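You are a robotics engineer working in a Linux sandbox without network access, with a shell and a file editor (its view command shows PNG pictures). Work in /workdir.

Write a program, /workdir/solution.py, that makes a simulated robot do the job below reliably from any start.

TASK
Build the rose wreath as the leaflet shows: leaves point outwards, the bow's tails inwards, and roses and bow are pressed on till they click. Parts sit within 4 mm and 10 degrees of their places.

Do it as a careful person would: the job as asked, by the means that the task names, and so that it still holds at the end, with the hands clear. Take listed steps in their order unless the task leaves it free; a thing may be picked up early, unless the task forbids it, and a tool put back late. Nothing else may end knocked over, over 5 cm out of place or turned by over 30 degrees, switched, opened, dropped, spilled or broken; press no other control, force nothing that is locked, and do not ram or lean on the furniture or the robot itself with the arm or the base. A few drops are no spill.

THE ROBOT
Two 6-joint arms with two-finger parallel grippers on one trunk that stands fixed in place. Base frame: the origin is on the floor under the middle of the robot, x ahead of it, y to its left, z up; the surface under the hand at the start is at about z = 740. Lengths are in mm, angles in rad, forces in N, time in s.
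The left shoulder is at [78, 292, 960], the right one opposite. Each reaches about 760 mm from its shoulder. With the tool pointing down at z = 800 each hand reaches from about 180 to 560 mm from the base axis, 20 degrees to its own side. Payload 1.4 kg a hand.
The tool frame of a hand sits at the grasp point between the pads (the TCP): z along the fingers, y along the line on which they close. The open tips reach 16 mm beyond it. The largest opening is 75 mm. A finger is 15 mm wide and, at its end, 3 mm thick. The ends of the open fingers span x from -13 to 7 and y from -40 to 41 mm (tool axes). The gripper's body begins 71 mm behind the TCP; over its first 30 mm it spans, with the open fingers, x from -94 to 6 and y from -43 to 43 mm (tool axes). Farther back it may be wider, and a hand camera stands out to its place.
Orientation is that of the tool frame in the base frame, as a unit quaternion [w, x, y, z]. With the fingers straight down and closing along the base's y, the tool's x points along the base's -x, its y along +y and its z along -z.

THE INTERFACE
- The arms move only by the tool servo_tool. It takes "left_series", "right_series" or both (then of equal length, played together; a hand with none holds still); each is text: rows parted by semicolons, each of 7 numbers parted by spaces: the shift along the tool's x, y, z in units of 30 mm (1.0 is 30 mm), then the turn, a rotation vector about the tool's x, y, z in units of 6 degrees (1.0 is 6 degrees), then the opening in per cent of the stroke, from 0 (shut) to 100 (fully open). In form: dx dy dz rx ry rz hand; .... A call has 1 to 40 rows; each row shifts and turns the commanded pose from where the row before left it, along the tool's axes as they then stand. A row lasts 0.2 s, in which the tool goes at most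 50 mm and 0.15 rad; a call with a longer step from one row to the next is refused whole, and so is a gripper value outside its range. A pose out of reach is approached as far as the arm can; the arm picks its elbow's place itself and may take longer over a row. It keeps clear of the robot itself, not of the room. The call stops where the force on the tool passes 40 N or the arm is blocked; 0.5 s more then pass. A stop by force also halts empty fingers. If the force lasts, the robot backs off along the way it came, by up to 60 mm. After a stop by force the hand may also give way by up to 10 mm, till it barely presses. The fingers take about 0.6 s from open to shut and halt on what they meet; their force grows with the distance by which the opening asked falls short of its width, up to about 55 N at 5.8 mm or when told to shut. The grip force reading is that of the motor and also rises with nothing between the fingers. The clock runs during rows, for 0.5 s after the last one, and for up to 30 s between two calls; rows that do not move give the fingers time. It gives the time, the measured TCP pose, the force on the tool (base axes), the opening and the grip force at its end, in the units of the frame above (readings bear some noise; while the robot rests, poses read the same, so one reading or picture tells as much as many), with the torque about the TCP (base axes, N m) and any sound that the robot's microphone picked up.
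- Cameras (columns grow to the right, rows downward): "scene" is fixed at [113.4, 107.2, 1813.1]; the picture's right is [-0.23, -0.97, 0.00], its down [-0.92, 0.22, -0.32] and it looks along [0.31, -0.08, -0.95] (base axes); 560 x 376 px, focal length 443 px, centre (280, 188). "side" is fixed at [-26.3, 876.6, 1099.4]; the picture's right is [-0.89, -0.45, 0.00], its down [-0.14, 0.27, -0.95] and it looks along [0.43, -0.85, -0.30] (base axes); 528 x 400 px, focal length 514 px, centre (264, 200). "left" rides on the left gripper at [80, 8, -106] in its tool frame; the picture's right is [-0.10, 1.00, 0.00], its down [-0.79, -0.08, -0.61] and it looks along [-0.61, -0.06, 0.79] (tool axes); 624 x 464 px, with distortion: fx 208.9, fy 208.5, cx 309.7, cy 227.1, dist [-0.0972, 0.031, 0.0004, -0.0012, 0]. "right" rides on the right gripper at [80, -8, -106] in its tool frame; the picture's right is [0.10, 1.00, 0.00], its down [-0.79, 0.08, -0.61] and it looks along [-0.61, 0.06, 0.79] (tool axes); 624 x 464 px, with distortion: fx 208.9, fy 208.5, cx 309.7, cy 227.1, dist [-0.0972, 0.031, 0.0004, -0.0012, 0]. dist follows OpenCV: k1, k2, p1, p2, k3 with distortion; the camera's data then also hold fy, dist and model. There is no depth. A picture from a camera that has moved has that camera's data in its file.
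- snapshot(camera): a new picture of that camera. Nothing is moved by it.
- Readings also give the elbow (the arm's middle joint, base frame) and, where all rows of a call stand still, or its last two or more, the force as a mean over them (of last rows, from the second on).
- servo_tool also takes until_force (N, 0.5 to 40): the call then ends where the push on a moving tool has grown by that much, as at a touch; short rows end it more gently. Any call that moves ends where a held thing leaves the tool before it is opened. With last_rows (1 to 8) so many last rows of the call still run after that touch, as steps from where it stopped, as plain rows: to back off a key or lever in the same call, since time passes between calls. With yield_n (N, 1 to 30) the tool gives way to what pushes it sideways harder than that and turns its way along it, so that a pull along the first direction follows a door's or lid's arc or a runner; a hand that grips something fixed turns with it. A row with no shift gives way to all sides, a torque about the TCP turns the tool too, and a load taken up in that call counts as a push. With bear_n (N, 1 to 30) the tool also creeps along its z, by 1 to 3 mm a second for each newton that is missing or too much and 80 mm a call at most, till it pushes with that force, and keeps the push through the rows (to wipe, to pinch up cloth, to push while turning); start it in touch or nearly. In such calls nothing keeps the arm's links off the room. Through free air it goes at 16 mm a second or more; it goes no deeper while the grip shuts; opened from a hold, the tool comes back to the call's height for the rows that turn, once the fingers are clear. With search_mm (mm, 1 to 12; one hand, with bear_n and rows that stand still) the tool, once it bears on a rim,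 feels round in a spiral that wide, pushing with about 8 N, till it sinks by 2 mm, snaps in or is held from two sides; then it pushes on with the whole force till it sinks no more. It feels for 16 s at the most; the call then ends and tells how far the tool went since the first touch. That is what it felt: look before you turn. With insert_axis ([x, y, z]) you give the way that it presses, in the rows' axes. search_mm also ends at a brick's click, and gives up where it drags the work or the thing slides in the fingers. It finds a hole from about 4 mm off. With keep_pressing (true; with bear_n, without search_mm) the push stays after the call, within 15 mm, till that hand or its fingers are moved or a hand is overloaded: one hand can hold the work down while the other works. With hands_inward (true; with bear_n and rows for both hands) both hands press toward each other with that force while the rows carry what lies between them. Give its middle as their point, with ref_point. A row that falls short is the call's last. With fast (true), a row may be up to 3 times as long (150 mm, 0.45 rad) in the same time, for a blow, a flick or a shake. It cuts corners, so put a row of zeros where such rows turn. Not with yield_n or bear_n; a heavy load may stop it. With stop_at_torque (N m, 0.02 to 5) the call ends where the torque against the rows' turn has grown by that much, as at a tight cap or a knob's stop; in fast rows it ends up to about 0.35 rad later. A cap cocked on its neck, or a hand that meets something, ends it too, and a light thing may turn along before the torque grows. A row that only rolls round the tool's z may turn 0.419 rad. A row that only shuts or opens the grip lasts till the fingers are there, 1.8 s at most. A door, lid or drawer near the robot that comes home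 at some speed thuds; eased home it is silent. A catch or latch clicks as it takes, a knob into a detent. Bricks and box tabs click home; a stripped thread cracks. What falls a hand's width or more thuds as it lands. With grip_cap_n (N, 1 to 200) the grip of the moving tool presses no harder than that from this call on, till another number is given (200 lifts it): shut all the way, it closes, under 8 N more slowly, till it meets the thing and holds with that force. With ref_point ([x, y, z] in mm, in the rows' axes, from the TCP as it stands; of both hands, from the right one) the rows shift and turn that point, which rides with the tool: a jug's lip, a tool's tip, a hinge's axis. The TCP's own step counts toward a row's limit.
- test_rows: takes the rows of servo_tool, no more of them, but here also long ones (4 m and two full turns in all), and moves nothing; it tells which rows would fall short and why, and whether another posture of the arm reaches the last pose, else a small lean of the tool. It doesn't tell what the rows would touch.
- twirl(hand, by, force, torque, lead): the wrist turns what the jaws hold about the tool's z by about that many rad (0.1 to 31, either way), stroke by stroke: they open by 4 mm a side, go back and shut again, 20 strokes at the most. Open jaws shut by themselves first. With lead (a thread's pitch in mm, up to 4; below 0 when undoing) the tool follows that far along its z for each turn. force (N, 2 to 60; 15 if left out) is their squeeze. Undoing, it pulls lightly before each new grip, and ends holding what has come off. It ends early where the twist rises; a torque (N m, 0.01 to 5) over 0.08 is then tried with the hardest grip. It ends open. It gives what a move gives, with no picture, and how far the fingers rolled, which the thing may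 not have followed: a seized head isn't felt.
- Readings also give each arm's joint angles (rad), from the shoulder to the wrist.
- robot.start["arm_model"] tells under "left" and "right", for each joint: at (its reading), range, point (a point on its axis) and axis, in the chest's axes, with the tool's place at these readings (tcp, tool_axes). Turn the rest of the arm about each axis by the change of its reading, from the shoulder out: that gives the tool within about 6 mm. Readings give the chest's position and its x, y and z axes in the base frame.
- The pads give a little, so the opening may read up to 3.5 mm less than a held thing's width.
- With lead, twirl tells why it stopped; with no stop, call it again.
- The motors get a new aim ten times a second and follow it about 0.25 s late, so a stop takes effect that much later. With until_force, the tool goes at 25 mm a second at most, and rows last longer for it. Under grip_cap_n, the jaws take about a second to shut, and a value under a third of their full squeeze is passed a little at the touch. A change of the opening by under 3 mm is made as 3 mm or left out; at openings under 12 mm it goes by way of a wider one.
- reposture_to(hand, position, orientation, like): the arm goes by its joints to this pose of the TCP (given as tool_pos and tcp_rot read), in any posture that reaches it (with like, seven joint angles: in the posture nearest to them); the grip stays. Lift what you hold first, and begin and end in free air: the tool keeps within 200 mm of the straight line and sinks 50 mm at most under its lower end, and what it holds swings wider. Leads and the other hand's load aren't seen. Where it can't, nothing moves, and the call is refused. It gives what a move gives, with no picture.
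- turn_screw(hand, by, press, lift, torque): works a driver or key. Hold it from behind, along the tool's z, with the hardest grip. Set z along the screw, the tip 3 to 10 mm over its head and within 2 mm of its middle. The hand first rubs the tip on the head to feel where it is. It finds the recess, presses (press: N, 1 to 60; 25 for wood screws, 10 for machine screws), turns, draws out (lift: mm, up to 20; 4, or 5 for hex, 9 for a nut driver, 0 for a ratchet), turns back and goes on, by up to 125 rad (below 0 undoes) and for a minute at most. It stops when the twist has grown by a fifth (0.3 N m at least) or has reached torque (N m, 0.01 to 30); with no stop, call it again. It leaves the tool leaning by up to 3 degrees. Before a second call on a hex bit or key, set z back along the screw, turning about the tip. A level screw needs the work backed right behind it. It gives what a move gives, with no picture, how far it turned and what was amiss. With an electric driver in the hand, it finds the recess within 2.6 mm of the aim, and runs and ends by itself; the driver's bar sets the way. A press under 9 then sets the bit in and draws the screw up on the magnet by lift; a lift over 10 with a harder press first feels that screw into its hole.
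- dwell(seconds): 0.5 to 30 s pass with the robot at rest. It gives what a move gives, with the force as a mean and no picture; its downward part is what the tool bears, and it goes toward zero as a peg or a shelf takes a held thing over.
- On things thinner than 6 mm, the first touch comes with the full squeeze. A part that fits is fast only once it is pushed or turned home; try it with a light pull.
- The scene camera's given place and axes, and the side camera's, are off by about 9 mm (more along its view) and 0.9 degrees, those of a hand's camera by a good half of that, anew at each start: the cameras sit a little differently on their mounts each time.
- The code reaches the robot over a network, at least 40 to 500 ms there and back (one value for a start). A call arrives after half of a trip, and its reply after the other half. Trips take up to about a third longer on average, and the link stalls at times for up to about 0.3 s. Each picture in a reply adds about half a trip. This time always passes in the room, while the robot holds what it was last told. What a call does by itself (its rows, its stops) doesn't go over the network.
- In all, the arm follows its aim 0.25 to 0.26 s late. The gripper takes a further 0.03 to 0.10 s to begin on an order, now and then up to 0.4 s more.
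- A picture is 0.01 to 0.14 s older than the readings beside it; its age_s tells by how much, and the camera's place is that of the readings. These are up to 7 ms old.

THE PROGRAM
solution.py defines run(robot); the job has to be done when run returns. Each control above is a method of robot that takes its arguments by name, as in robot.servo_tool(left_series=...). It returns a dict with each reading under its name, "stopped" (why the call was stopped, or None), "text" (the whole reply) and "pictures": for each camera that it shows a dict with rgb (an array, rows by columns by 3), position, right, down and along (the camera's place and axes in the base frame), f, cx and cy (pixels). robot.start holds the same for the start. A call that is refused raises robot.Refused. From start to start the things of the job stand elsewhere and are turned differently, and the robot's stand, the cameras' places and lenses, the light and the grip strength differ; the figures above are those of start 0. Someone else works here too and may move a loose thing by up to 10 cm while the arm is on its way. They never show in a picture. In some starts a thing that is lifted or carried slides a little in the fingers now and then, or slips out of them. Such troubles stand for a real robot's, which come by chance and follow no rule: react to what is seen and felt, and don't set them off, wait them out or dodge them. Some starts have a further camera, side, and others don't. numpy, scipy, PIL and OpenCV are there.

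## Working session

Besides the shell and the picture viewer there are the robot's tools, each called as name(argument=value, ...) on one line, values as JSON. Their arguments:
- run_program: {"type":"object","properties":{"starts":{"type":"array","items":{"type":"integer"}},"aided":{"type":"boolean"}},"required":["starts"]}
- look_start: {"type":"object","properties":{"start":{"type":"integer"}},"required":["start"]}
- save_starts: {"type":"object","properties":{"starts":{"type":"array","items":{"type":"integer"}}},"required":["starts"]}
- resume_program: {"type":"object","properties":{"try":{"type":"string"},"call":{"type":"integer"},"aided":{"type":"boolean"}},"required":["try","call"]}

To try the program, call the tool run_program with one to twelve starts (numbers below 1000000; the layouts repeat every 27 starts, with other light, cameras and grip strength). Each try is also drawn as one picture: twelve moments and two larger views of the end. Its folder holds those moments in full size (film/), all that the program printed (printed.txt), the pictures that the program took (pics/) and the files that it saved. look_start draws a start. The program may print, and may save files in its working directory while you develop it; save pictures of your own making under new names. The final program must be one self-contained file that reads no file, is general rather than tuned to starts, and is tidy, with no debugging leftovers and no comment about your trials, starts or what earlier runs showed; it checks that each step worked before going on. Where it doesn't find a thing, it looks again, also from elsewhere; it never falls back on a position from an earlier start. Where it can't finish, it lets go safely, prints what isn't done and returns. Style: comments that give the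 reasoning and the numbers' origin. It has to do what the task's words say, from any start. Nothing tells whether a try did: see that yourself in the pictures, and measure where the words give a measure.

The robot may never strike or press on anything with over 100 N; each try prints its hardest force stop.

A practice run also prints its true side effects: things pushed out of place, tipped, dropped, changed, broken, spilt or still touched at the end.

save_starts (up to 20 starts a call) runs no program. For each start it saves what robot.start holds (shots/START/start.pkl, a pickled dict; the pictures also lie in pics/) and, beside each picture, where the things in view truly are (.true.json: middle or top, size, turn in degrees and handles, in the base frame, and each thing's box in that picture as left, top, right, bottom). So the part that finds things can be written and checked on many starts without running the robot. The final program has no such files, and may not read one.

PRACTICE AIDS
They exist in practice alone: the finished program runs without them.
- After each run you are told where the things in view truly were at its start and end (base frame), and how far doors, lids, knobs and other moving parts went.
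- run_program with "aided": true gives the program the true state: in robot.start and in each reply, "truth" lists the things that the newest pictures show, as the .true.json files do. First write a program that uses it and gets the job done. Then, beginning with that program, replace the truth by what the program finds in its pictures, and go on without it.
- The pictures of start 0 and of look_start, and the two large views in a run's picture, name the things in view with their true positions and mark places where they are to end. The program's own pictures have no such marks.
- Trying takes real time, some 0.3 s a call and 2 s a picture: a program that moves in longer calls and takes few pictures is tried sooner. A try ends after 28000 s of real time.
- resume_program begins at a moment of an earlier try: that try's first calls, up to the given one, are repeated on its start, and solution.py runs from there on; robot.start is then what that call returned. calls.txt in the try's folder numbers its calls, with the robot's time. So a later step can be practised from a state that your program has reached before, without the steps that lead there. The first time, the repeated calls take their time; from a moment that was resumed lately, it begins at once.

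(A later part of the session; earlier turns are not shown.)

View /workdir/tmp/seen.png

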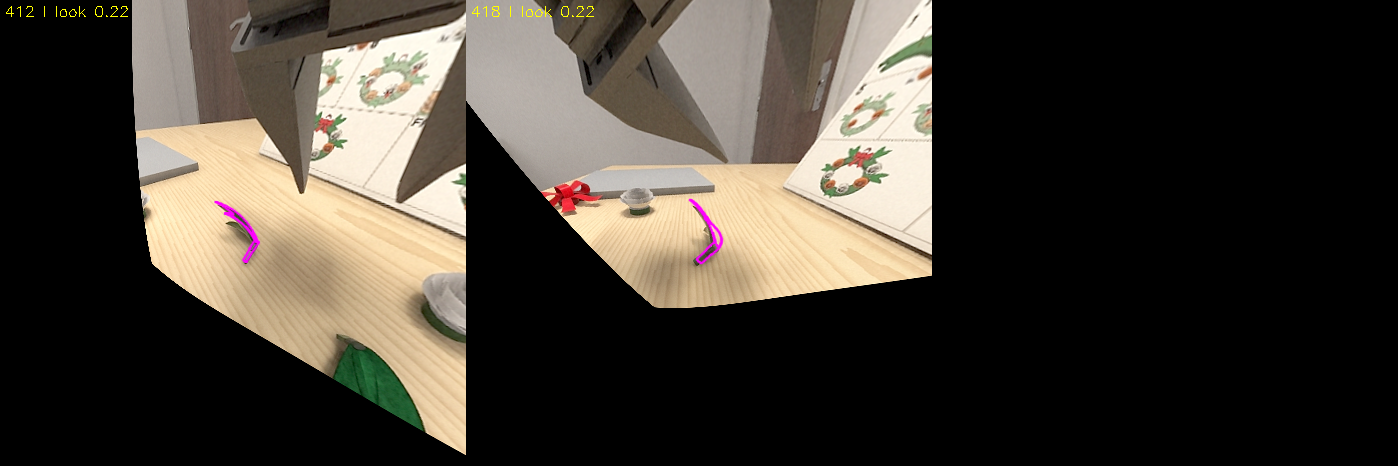

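```bash
cd /workdir && wc -l src/* && cat src/b_arm.py
```

```text
   193 src/a_base.py
   231 src/b_arm.py
   333 src/c_vision.py
   141 src/d_shapes.py
   128 src/e_calib.py
   111 src/f_space.py
   219 src/fa_find.py
   305 src/g_grasps.py
   260 src/h_bench.py
   165 src/i_wreath.py
   212 src/j_fitting.py
   332 src/k_build.py
  2630 total
# ---------------------------------------------------------------- the arms

class Trouble(Exception):
    """A step did not work; it is begun again from a fresh look."""


class Arm:
    """One arm: where its tool truly is, and how to bring it to a place in spite of the friction in its joints."""

    BIAS = np.array([0.0, 2.0, 3.0, 0.0, 0.0, 0.0]) / 1000  # the middle of each joint's friction band, reading minus command
    STIFFNESS = np.array([80.0, 80, 80, 20, 10, 10])  # N m per rad, from the torques read while pressing
    STILL = np.array([0.7, 0.7, 1.0, 1.5, 2.0, 4.0]) / 1000  # smaller joint moves (0.3 mm at the tool) are left out
    # The errors of the readings, as usual value and spread: six numbers each for the joints' zeros, their backlash
    # and their sag per metre of lever, and for the seats of the shoulder and of the camera.
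    USUAL = np.r_[np.zeros(6), -0.003, -0.002, -0.0005, -0.0005, -0.0013, -0.0008, np.zeros(18)]
    SPREAD = np.r_[[0.04] * 6, [0.0007] * 6, 1e-6, 0.02, 0.05, 0.05, 0.02, 1e-6,
                   4, 3, 4, 0.006, 0.018, 0.006, 5, 5, 6, 0.007, 0.007, 0.007]

    def __init__(self, robot, side):
        self.robot, self.side, self.sign = robot, side, 1 if side == "left" else -1
        self.kin = Kinematics(robot.start["arm_model"][side], np.array(robot.start["chest position"]))
        self.shoulder = pose(None, [*self.kin.foot, self.kin.shoulder[1]])
        self.errors = self.USUAL.copy()
        self.slack = np.zeros(6)  # the side of its backlash on which each joint lies, -1 to 1
        self.opening = 100.0
        self.load = self.grasp = None  # the part in the fingers, and the grasp's number
        self.hold = self.anchor = None  # its pose in the tool frame: as last seen, and as it was last known from all sides
        self.dropped = self.clicked = False
        self.parking = pose(rot_z(0.9 * self.sign) @ TOOL_DOWN, [200, 520 * self.sign, 930])  # out of the scene camera's way
        self.q = None
        self.take(robot.start)
        self.command = self.read
        self.mount = inv(self.read) @ camera_pose(robot.start["pictures"][side])

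    # ---- where it is

    def take(self, reply):
        self.reply = reply
        w, x, y, z = reply[self.side + "_tcp_rot"]
        self.note(pose(Rotation.from_quat([x, y, z, w]).as_matrix(), reply[self.side + "_tool_pos"]))
        self.width = reply[self.side + "_width"]
        self.force = np.array(reply.get(self.side + "_mean force", reply[self.side + "_ft_force"]))
        self.clicked |= bool(re.search("snap|click", str(reply.get("heard"))))

    def note(self, read):
        q = self.kin.inverse(read)
        if self.q is not None:
            self.slack = np.clip(self.slack + (q - self.q) / 0.004, -1, 1)
        self.read, self.q = read, q

    def seat(self):
        return self.shoulder @ small(self.errors[18:24]) @ inv(self.shoulder)

    def bends(self, q, slack):
        """What each of the joints' 18 errors is multiplied by."""
        return np.array([np.ones(6), slack, self.kin.jacobian(q)[2] / 1000])

    def bend(self, q, slack):
        return (self.bends(q, slack) * self.errors[:18].reshape(3, 6)).sum(0)

    @property
    def tool(self):
        return self.seat() @ self.kin.forward(self.q + self.bend(self.q, self.slack))

    @property
    def eye(self):
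        """The camera in the tool frame."""
        return self.mount @ small(self.errors[24:])

    def camera(self, q, slack):
        """The camera's true pose at these readings, and its move for a unit of each error."""
        bends, seat = self.bends(q, slack), self.seat()
        tool, points, axes = self.kin.chain(q + (bends * self.errors[:18].reshape(3, 6)).sum(0))
        T = seat @ tool @ self.eye
        joints = screws(axes @ seat[:3, :3].T, apply(seat, points), T[:3, 3])
        return T, np.hstack([*(joints * bends[:, None]), freedoms(self.shoulder, T[:3, 3]), freedoms(T, T[:3, 3])])

    def posture(self, T):
        """Readings at which the tool truly has this pose (or these poses), without the backlash."""
        q = self.kin.inverse(inv(self.seat()) @ T)
        return q - self.bend(np.reshape(q, (-1, 6))[-1], np.zeros(6))

    def room(self, T):
        return self.kin.margin(self.posture(T))

    # ---- moving

    def band(self, q):
        """A joint only starts once its command leads by enough to break its friction, so it rests within a band round the command.

        These are the half widths, from steps to and fro; they grow with the weight that the shoulder and the wrist bear."""
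        angles = (q - self.kin.at) * self.kin.signs
        upper, pitch, side = np.abs(np.sin([angles[1], angles[1:4].sum(), angles[4]]))
        return np.array([7, 16 + 14 * upper, 15, 11 + 9.5 * pitch, 11 + 8 * side, 10.5]) / 1000

    def send(self, poses, lag=50.0):
        """Play commanded poses, cut into rows within the limits of 50 mm and 0.15 rad; the tool may stay behind by lag."""
        rows = [self.command]
        for T in poses:
            start = rows[-1]
            distance, angle = gap(start, T)
            count = int(max(distance / 48, angle / 0.145)) + 1
            rows += [between(start, T, (i + 1) / count) for i in range(count)]
        for begin in range(1, len(rows), 40):
            series = []
            for T in rows[begin:begin + 40]:
                step = inv(self.command) @ T
                move = np.r_[step[:3, 3].round(1), rotvec(step[:3, :3]).round(3)]  # the robot keeps no finer steps
                series.append(" ".join(f"{x:.6f}" for x in [*move[:3] / 30, *move[3:] / (6 * DEG), self.opening]))
                self.command = self.command @ small(move)
            self.take(self.robot.servo_tool(**{self.side + "_series": "; ".join(series)}))
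            if self.reply["stopped"]:
                self.stopped(rows[begin - 1:])
            if max(np.multiply(gap(self.read, self.command), [1, 300])) > lag:
                if np.linalg.norm(self.force) > 4.5 and "out of reach" not in self.reply["text"]:  # friction alone reads up to 3 N
                    self.send([self.read] * 3, np.inf)
                    raise Trouble("the %s arm is held up" % self.side)
                self.command = self.read
                raise Trouble("the %s arm fell short" % self.side)

    def stopped(self, rows):
        """After a stop the command is the measured pose, or lies on that row's line as far along as the tool got."""
        why, self.command = self.reply["stopped"], self.read
        told = re.search(r"row (\d+)", why)
        if told and "measured" not in why:
            start, end = rows[min(int(told[1]), len(rows) - 1) - 1:][:2]
            way = unit(end[:3, 3] - start[:3, 3])
            self.command = shifted(start, way * ((self.read - start)[:3, 3] @ way))
        self.dropped |= "left the tool" in why
        raise Trouble(why)

    def follow(self, path, lead=1.0, rest=2, touching=False, trim=0.0):
        """Run through postures, each joint's command leading by its friction band, and by a trim if one is given."""
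        if not self.kin.reaches(path[-1]):
            raise Trouble("a place is out of the %s arm's reach" % self.side)
        before, band = self.q, self.band(path[-1])
        held = np.clip(self.kin.inverse(self.command) - self.q + self.BIAS, -0.6 * band, 0.6 * band)
        poses, way, run = [], np.zeros(6), np.zeros(6)
        for q in path:
            moves = np.abs(q - before) > self.STILL
            turned = moves & (np.sign(q - before) != way)
            way = np.where(moves, np.sign(q - before), way)
            run = np.where(turned, 0, run) + np.where(moves, np.abs(q - before), 0)
            before = np.where(moves, q, before)
            poses.append(self.kin.forward(before - self.BIAS + np.where(way == 0, held, lead * way * band + trim)))
        self.send(poses + poses[-1:] * rest)
        # The command is not reported.  A joint that has run rests at the edge of its band, which shows it.
        aim = self.kin.inverse(self.command)
        miss = self.q - self.BIAS + way * band - aim
        self.command = self.kin.forward(aim + np.where(run > 0.03, np.where(np.abs(miss) > 0.015, 0.7, 0.25) * miss, 0) * (not touching))

    def go(self, T, within=None, step=40.0, touching=False, done=None):
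        """Move along a straight line; with a tolerance, stop a little short and then settle."""
        if within is None or not self.near(T, 4):
            path = self.posture(line(self.tool, T, step))
            self.follow(path - self.errors[6:12] * np.sign(path[-1] - self.q), 1.0 if within is None else 0.85, touching=touching)
        if within is not None:
            self.settle(T, within, done or (lambda: self.near(T, within)))

    def near(self, T, within):
        distance, angle = gap(self.tool, T)
        return max(distance, 70 * angle) < within

    def settle(self, T, within, done):
        """Nudge each joint's command till the tool is near enough; a joint that must turn back first crosses its band."""
        goal, moved, band = self.posture(T), np.ones(6, bool), self.band(self.q)
        for _ in range(10):
            if done() or not self.kin.reaches(goal):
                break
            miss = goal - self.q - self.errors[6:12] * self.slack
            if _ > 5: say("      settle", (miss * 1000).round(), ((self.kin.inverse(self.command) - self.q + self.BIAS) * 1000).round(), self.force)  #DEV
            lead = self.kin.inverse(self.command) - self.q + self.BIAS
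            way, before = np.sign(miss), self.q
            pushed = np.maximum(way * lead + np.abs(miss) * 0.8 + np.where(moved, 0, 0.12 * band), 0.6 * band + 0.6 * np.abs(miss))
            wanted = np.abs(miss) > self.STILL * within * 1.2
            lead = np.where(wanted, way * np.minimum(pushed, 1.7 * band + np.abs(miss)), np.clip(lead, -0.6 * band, 0.6 * band))
            aim = self.kin.forward(self.q - self.BIAS + lead)
            self.send([between(self.command, aim, 0.7)] + [aim] * 3)
            moved = ~wanted | (way * (self.q - before) > 0.3 * np.abs(miss))

    def stroke(self, A, B, trim):
        """Move slowly from one pose to another; gives the trim that would have ended it exactly there."""
        path = self.posture(line(A, B, 3))
        self.follow(path, touching=True, trim=trim)
        return trim + path[-1] - self.q

    def swoop(self, point):
        """How a point in the hand moves for a turn of the shoulder that takes it down."""
        _, joints, axes = self.kin.chain(self.q)
        return np.cross(axes[1], point - joints[1])

    def sink(self, point, depth):
        """Lower a point in the hand by the shoulder alone, till it is so much deeper or is held up.

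        The way is slanted, but true to 0.3 mm; if all joints take part, their friction bends it by 1 to 3 mm."""
        rest, band, lever = self.q, self.band(self.q)[1], -self.swoop(point)[2]
        own, sunk, lead = apply(inv(self.tool), point), 0.0, 0.8 * band
        while sunk < depth - 0.7 and lead < 1.7 * band + depth / lever:
            step, before = min(depth - sunk, 4.0), sunk
            lead += step / lever
            aim = self.kin.forward(rest - self.BIAS + lead * np.eye(6)[1])
            self.send([between(self.command, aim, 0.7)] + [aim] * 3)
            sunk = (point - apply(self.tool, own))[2]
            say("      sink %.1f lead %.0f" % (sunk, lead * 1000), self.force)  #DEV
            if before > 1.2 and sunk - before < 0.25 * step:
                break

    def swing(self, T):
        """Move with all joints turning evenly, which never leaves their ranges."""
        goal = self.posture(T)
        count = int(np.abs((goal - self.q) * [1, 1, 1, 0.8, 0.6, 0.6]).max() / 0.07) + 1
        self.follow(np.linspace(self.q, goal, count + 1)[1:])

    def grip(self, width):
        self.opening = np.clip(width / 0.75, 0, 100)
        self.send([self.command] * 5, np.inf)

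    def strain(self, point, force):
        """How far each joint's command has to lie past its place for the hand to push on a point with a force."""
        read, joints, axes = self.kin.chain(self.q)
        return force @ screws(axes, joints, apply(read @ inv(self.tool), point))[:3] / 1000 / self.STIFFNESS

    def press(self, point, forces):
        """Push a point of the held part straight down, harder and harder, till it clicks; strained so, the wrist does not tilt."""
        rest, strain = self.q, self.strain(point, -UP)
        with contextlib.suppress(Trouble):  # so far from its command, the arm may be stopped as blocked
            for force in forces:
                if not self.clicked:
                    self.send([self.kin.forward(rest + force * strain)] * 5, np.inf)
                    say('      press', force, self.force.round(1), ((self.q - rest) * 1000).round(), self.reply.get("heard"))  #DEV
        self.send([self.kin.forward(rest)] * 4)
```

```bash
cd /workdir && cat src/h_bench.py
```

```text
# ---------------------------------------------------------------- the bench: moving about and looking

class Part:
    """One of the sixteen parts; once it sits on an arc, its pose follows that arc's."""

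    def __init__(self, kind, T):
        self.kind, self.shape, self.host, self.local = kind, SHAPES[kind], None, T
        self.seat, self.setbacks, self.pushes = None, 0, 0
        self.failed = set()  # the arms and grips with which it could not be fitted
        self.stops = []  # the places where it has been put down
        self.missed = False  # whether the last picture on the way to it failed to show it

    @property
    def T(self):
        return self.local if self.host is None else self.host.T @ self.local

    @T.setter
    def T(self, T):
        self.local = T if self.host is None else inv(self.host.T) @ T

    @property
    def middle(self):
        return apply(self.T, self.shape.middle)


class Bench:
    """Both arms, and what is known of the table and the things on it."""

    def __init__(self, robot):
        self.robot = robot
        self.arms = [Arm(robot, "left"), Arm(robot, "right")]
        self.parts, self.ground, self.calibration, self.scene_pose = [], Heights(), None, None
        self.tints = {}  # for each camera, the colours of the table and of the boards

    def other(self, arm):
        return self.arms[arm is self.arms[0]]

    def nearest_arm(self, point):
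        return min(self.arms, key=lambda arm: np.linalg.norm(arm.kin.foot - point[:2]))

    def things(self, *skipped):
        skipped += tuple(arm.load for arm in self.arms)
        return [(part.shape, part.T) for part in self.parts if part not in skipped]

    def around(self, point, *skipped, radius=190):
        return [(shape, T) for shape, T in self.things(*skipped) if np.linalg.norm(apply(T, shape.middle) - point) < radius]

    def heights(self, *skipped):
        return self.ground.including(self.things(*skipped))

    def airspace(self):
        """The heights for moving about: a part, 33 mm high, may lie anywhere, since things get moved unseen."""
        return Heights(np.maximum(self.heights().top, np.minimum(self.ground.top, BOARD_TOP) + 33))

    # ---- moving

    def route(self, arm, goal, heights, balls=None):
        """The lowest free way to a pose: up, across with the joints turning evenly, and down."""
        start, seat, width = arm.tool, arm.seat(), max(arm.width, arm.opening * 0.75)
        least = min(-0.04, arm.room(start) - 0.01, arm.room(goal) - 0.01)
        low, high = sorted((start[2, 3], goal[2, 3]))
        for level in (low, high, *(high + rise for rise in (12, 25, 40, 60, 90, 130, 190))):
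            first, last = (self.raised(arm, T, level) for T in (start, goal))
            ends = arm.kin.inverse(inv(seat) @ np.array([first, last]))
            if not arm.kin.reaches(ends[1]):
                continue
            count = int(np.abs((ends[1] - ends[0]) * [1, 1, 1, 0.8, 0.6, 0.6]).max() / 0.04) + 1
            swept = np.array([seat @ arm.kin.forward(q) for q in np.linspace(*ends, 2 * (count // 2) + 3)])
            even = swept.copy()
            even[:, 2, 3] = np.linspace(first[2, 3], last[2, 3], len(even))
            for across in (even, swept):
                # The tool strays by about a centimetre on the move; the ends may lie closer than that beside something tall.
                free = heights.free(across, width, 12, 7)
                if level > high + 30:
                    close = np.linalg.norm(across[:, None, :3, 3] - across[[0, -1], :3, 3], axis=2).min(1) < 40
                    free[close] = heights.free(across[close], width, -4, 7)
                if arm.room(across).min() > least and free.all() and (not arm.load or heights.clears(across @ arm.hold, arm.load.shape.sparse, 14, 8).all()):
                    legs = [(start, first, line(start, first, 25)), (first, last, across[2::2]), (last, goal, line(last, goal, 25))]
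                    legs = [arm.posture(leg) for A, B, leg in legs if gap(A, B)[0] + 100 * gap(A, B)[1] > 1]
                    berth = balls and min(30, apart(arm_balls(arm, arm.q), balls) - 12)
                    if not balls or all(apart(arm_balls(arm, q), balls) > berth for leg in legs for q in leg):
                        return legs
        return None

    def raised(self, arm, T, level):
        """A pose lifted to a level; an arm that is nearly stretched out draws in as it rises."""
        rise, inward = max(0, level - T[2, 3]), unit(np.r_[arm.kin.foot - T[:2, 3], 0])
        options = np.array([shifted(T, rise * (UP + share * inward)) for share in (0, 0.25, 0.5, 0.8)])
        return options[np.minimum(arm.room(options), min(0, arm.room(T) - 0.01)).argmax()]

    def back_off(self, arm, heights, balls):
        """Rise out of a tight place, away from the other arm."""
        options = [line(arm.tool, shifted(arm.tool, 45.0 * way), 15) for way in grid([-2, -1, 0, 1, 2], [-2, -1, 0, 1, 2], [1, 2])]
        gaps = [min(apart(arm_balls(arm, q), balls) for q in arm.posture(path[2::2]))
                if arm.room(path[-1]) > 0 and heights.free(path[2:], arm.width).all() else -np.inf for path in options]
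        if max(gaps) > min(30, apart(arm_balls(arm, arm.q), balls)):
            arm.go(options[np.argmax(gaps)][-1], step=20)

    def travel(self, arm, goal):
        """Bring an arm to a pose; the other one first makes way, unless it holds a part."""
        other, heights = self.other(arm), self.airspace()
        if not other.load and goal is not arm.parking:
            with contextlib.suppress(Trouble):
                self.park(other)
        balls = arm_balls(other, other.q)
        legs = self.route(arm, goal, heights, balls)
        if legs is None:
            self.back_off(arm, heights, balls)
            legs = self.route(arm, goal, heights, balls)
        if legs is None:
            raise Trouble("no free way for the %s arm" % arm.side)
        for leg in legs:
            arm.follow(leg, rest=1)

    def park(self, arm):
        other = self.other(arm)
        if gap(arm.tool, arm.parking)[0] > 40:
            if not other.load and self.route(arm, arm.parking, self.airspace(), arm_balls(other, other.q)) is None:
                self.travel(other, other.parking)
            self.travel(arm, arm.parking)

    # ---- looking

    def snap(self, arm, learn=False):
        """A picture by a hand's camera; the boards' edges in it can refine the calibration."""
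        reply = self.robot.snapshot(camera=arm.side)
        picture = reply["pictures"][arm.side]
        arm.note(camera_pose(picture) @ inv(arm.mount))
        view = View(picture, arm.camera(arm.q, arm.slack)[0], *self.tints.get(arm.side, ()))
        view.arm, view.q, view.slack, view.width = arm, arm.q, arm.slack, arm.width
        view = view.behind([(hand_shape(round(each.width)), each.tool) for each in self.arms])
        if learn:
            self.calibration.measure(view.behind(self.things()))
            self.calibration.solve(1)
            view.T = arm.camera(arm.q, arm.slack)[0]
        note(self, view, reply)  #DEV
        return view

    def overview(self):
        """A picture by the scene camera, with both arms out of its way."""
        for arm in self.arms:
            self.park(arm)
        return View(self.robot.snapshot(camera="scene")["pictures"]["scene"], self.scene_pose, *self.tints.get("scene", ()))

    def viewpoints(self, arm, targets, distances, wish, heights):
        """Free poses from which the camera sees some points, the best first; wish gives the cost of each direction to look from."""
        target, other, sightlines = targets.mean(0), self.other(arm), self.heights()
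        R = leaning(arm, target, grid(np.arange(-0.5, 1.3, 0.2), np.arange(-0.9, 0.91, 0.3), np.arange(-1.8, 1.9, 0.36)))
        # The fingers hide the lower half of the picture; these directions lie in the upper one.
        sights = [distance * unit(np.array([a, b, 1.0])) for distance in distances for a in (-0.3, -0.12) for b in (-0.5, 0, 0.5)]
        T = np.concatenate([stack(R, target - R @ (arm.eye[:3, 3] + sight)) for sight in sights])
        T = T[arm.room(T) > 0.06]
        T = T[heights.free(T, 75, 20, 12)]
        if not len(T):
            return
        eyes, postures = (T @ arm.eye)[:, :3, 3], arm.posture(T)
        rays = targets[:, None] + (eyes[:, None] - targets)[:, :, None] * np.linspace(0.2, 1, 12)[:, None]
        blocked = rays[..., 2] < sightlines.under(rays, 4)
        balls = arm_balls(other, other.q)
        if other.load:  # the balls are made smaller, as what they hold has gaps
            blocked |= (np.linalg.norm(rays[..., None, :] - balls[0][1:], axis=-1) < 0.75 * balls[1][1:]).any(-1)
        hidden = blocked.any(2).mean(1)
        costs = wish(unit(eyes - target)) + np.linalg.norm(eyes - target, axis=1) / 250 + 0.08 * np.abs(postures - arm.q).max(1) + 4 * hidden
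        for i in np.argsort(costs):
            # A hand that is watched still has to sink and lean, hence the wide berth.
            if hidden[i] < 0.65 and (not other.load or apart(arm_balls(arm, postures[i]), balls) > 45):
                self.last = costs[i], hidden[i], np.linalg.norm(eyes[i] - target), unit(eyes[i] - target)  #DEV
                yield T[i]

    def stand(self, targets, wish, arms, distances=(165, 215, 290)):
        """Bring the first of some arms that can see some points to its viewpoint, and give that arm."""
        heights = self.airspace()
        for arm in arms:
            other = self.other(arm)
            for T in itertools.islice(self.viewpoints(arm, np.reshape(targets, (-1, 3)), distances, wish, heights), 0, 24, 4):
                if self.route(arm, T, heights, other.load and arm_balls(other, other.q)) is not None:
                    self.travel(arm, T)
                    return arm
        raise Trouble("no viewpoint")

    def close_views(self, point, count=2):
        """Pictures of a point from steeply above, and then from other sides."""
        arm, views = self.nearest_arm(point), []
        for _ in range(count):
            had = unit(np.reshape([view.T[:3, 3] - point for view in views], (-1, 3)))
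            wish = lambda ways: 3 * np.maximum(ways @ had.T - 0.6, 0).sum(1) + np.abs(ways[:, 2] - (0.65 if views else 0.9)) * (1 if views else 3)
            views.append(self.snap(self.stand(point, wish, [arm, self.other(arm)]), learn=True))
        return views

    # ---- getting to know the table

    def calibrate(self):
        """Find the two boards from above, learn the arms' errors from pictures of them, and map the table."""
        for arm in self.arms:
            arm.swing(arm.parking)
        scene, turns = self.overview(), np.arange(-24, 25, 2) * DEG
        first = find_board(scene, (280, -560), (620, 680), turns)[1]
        sides = ((-620, first[1] - 380), (first[1] + 380, 740))  # the gap between the boards is wider than the wreath
        second = max((find_board(scene, (280, low), (620, high), turns) for low, high in sides if low < high), key=lambda found: found[0])[1]
        boards = sorted((first, second), key=lambda place: -place[1])
        self.calibration, views = Calibration(self.arms, boards), []
        for arm, own in zip(self.arms, boards):
            for between_boards, distance, roll, out, side in Calibration.POSTURES:
                target = np.r_[np.mean(boards, 0)[:2] if between_boards else own[:2], TABLE]
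                R = leaning(arm, target, grid(out + np.arange(0, 0.8, 0.1), [side * arm.sign], [roll * arm.sign]))
                T = stack(R, target - R @ (arm.eye[:3, 3] + distance * np.array([-0.2, 0, 0.98])))
                for reachable in T[arm.room(T) > 0.1][:1]:
                    arm.swing(reachable)
                    views.append(self.snap(arm))
            arm.swing(arm.parking)
            views.append(self.snap(arm))
        self.calibration.start(views)
        boards = self.calibration.boards
        guesses = [Guess(BOARD, lying(place), loose(1e-3, 1e-5), [scene], trust=on_top) for place in boards]
        fit(guesses, (12, 8, 5, 3, 2, 2), [loose(12, 0.016)])
        scene.T = self.scene_pose = guesses[0].views[0].T
        points = np.vstack([apply(lying(place, BOARD_TOP), at_height(grid(*[np.arange(-100, 101, 8)] * 2), 0)) for place in boards])
        for name, own in (("scene", [scene]), *((arm.side, [view for view in views if view.arm is arm]) for arm in self.arms)):
            board = np.median(np.concatenate([view.board_tints(points) for view in own]))
            self.tints[name] = np.median([view.wood for view in own], 0), board
            for view in own:
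                view.board = board
        self.ground = map_table([scene] + views, boards)
        for arm in self.arms:  # no picture shows the table under a parked hand, but there is room, as the hand is there
            under = self.ground.within(arm.parking[:3, 3], 200)
            self.ground.top[under] = np.minimum(self.ground.top, np.maximum(Heights().top, arm.parking[2, 3] - 60))[under]
        return [scene] + views

    def missing(self):
        return [kind for kind, count in STOCK.items() for _ in range(count - sum(part.kind == kind for part in self.parts))]

    def recount(self, views):
        """Find missing parts in some pictures; whatever is doubtful in them gets a closer look."""
        find_parts(views, self.ground, self.things, self.missing, self.close_views, lambda kind, T: self.parts.append(Part(kind, T)))

    def hunt(self):
        """Look all over the table for missing parts."""
        views, boards = [self.overview()], self.calibration.boards
        for y in np.linspace(boards[0, 1] + 130, boards[1, 1] - 190, 4):
            for x in boards[:, 0].mean() + np.array([-130, 170]):
                point = np.array([x, y, BOARD_TOP]) + np.r_[np.random.uniform(-30, 30, 2), 0]
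                with contextlib.suppress(Trouble):
                    views.append(self.snap(self.stand(point, lambda ways: 3 - 3 * ways[:, 2], [self.nearest_arm(point)], (270, 330)), learn=True))
        self.recount(views)

    def inspect(self, part, hints=()):
        """Measure a loose part's pose from near by, and give the pictures; if it is not there any more, look for it."""
        views = self.close_views(part.middle)
        for last in (False, True):
            near = [view.behind(self.around(part.middle, part)) for view in views]
            quality, _, T = search([part.kind], part.middle, 25 if last else 12, near, self.heights(part), [part.T, *hints])
            mark(views, "look %.2f" % quality, (part.kind, T))  #DEV
            if quality > (FOUND if last else SURE):
                part.T = T
                return views
            if not last:
                views += self.close_views(part.middle, 3)[1:]
        self.parts.remove(part)
        self.recount(views)
        raise Trouble("the %s is not where it was" % NAMES[part.kind])
```

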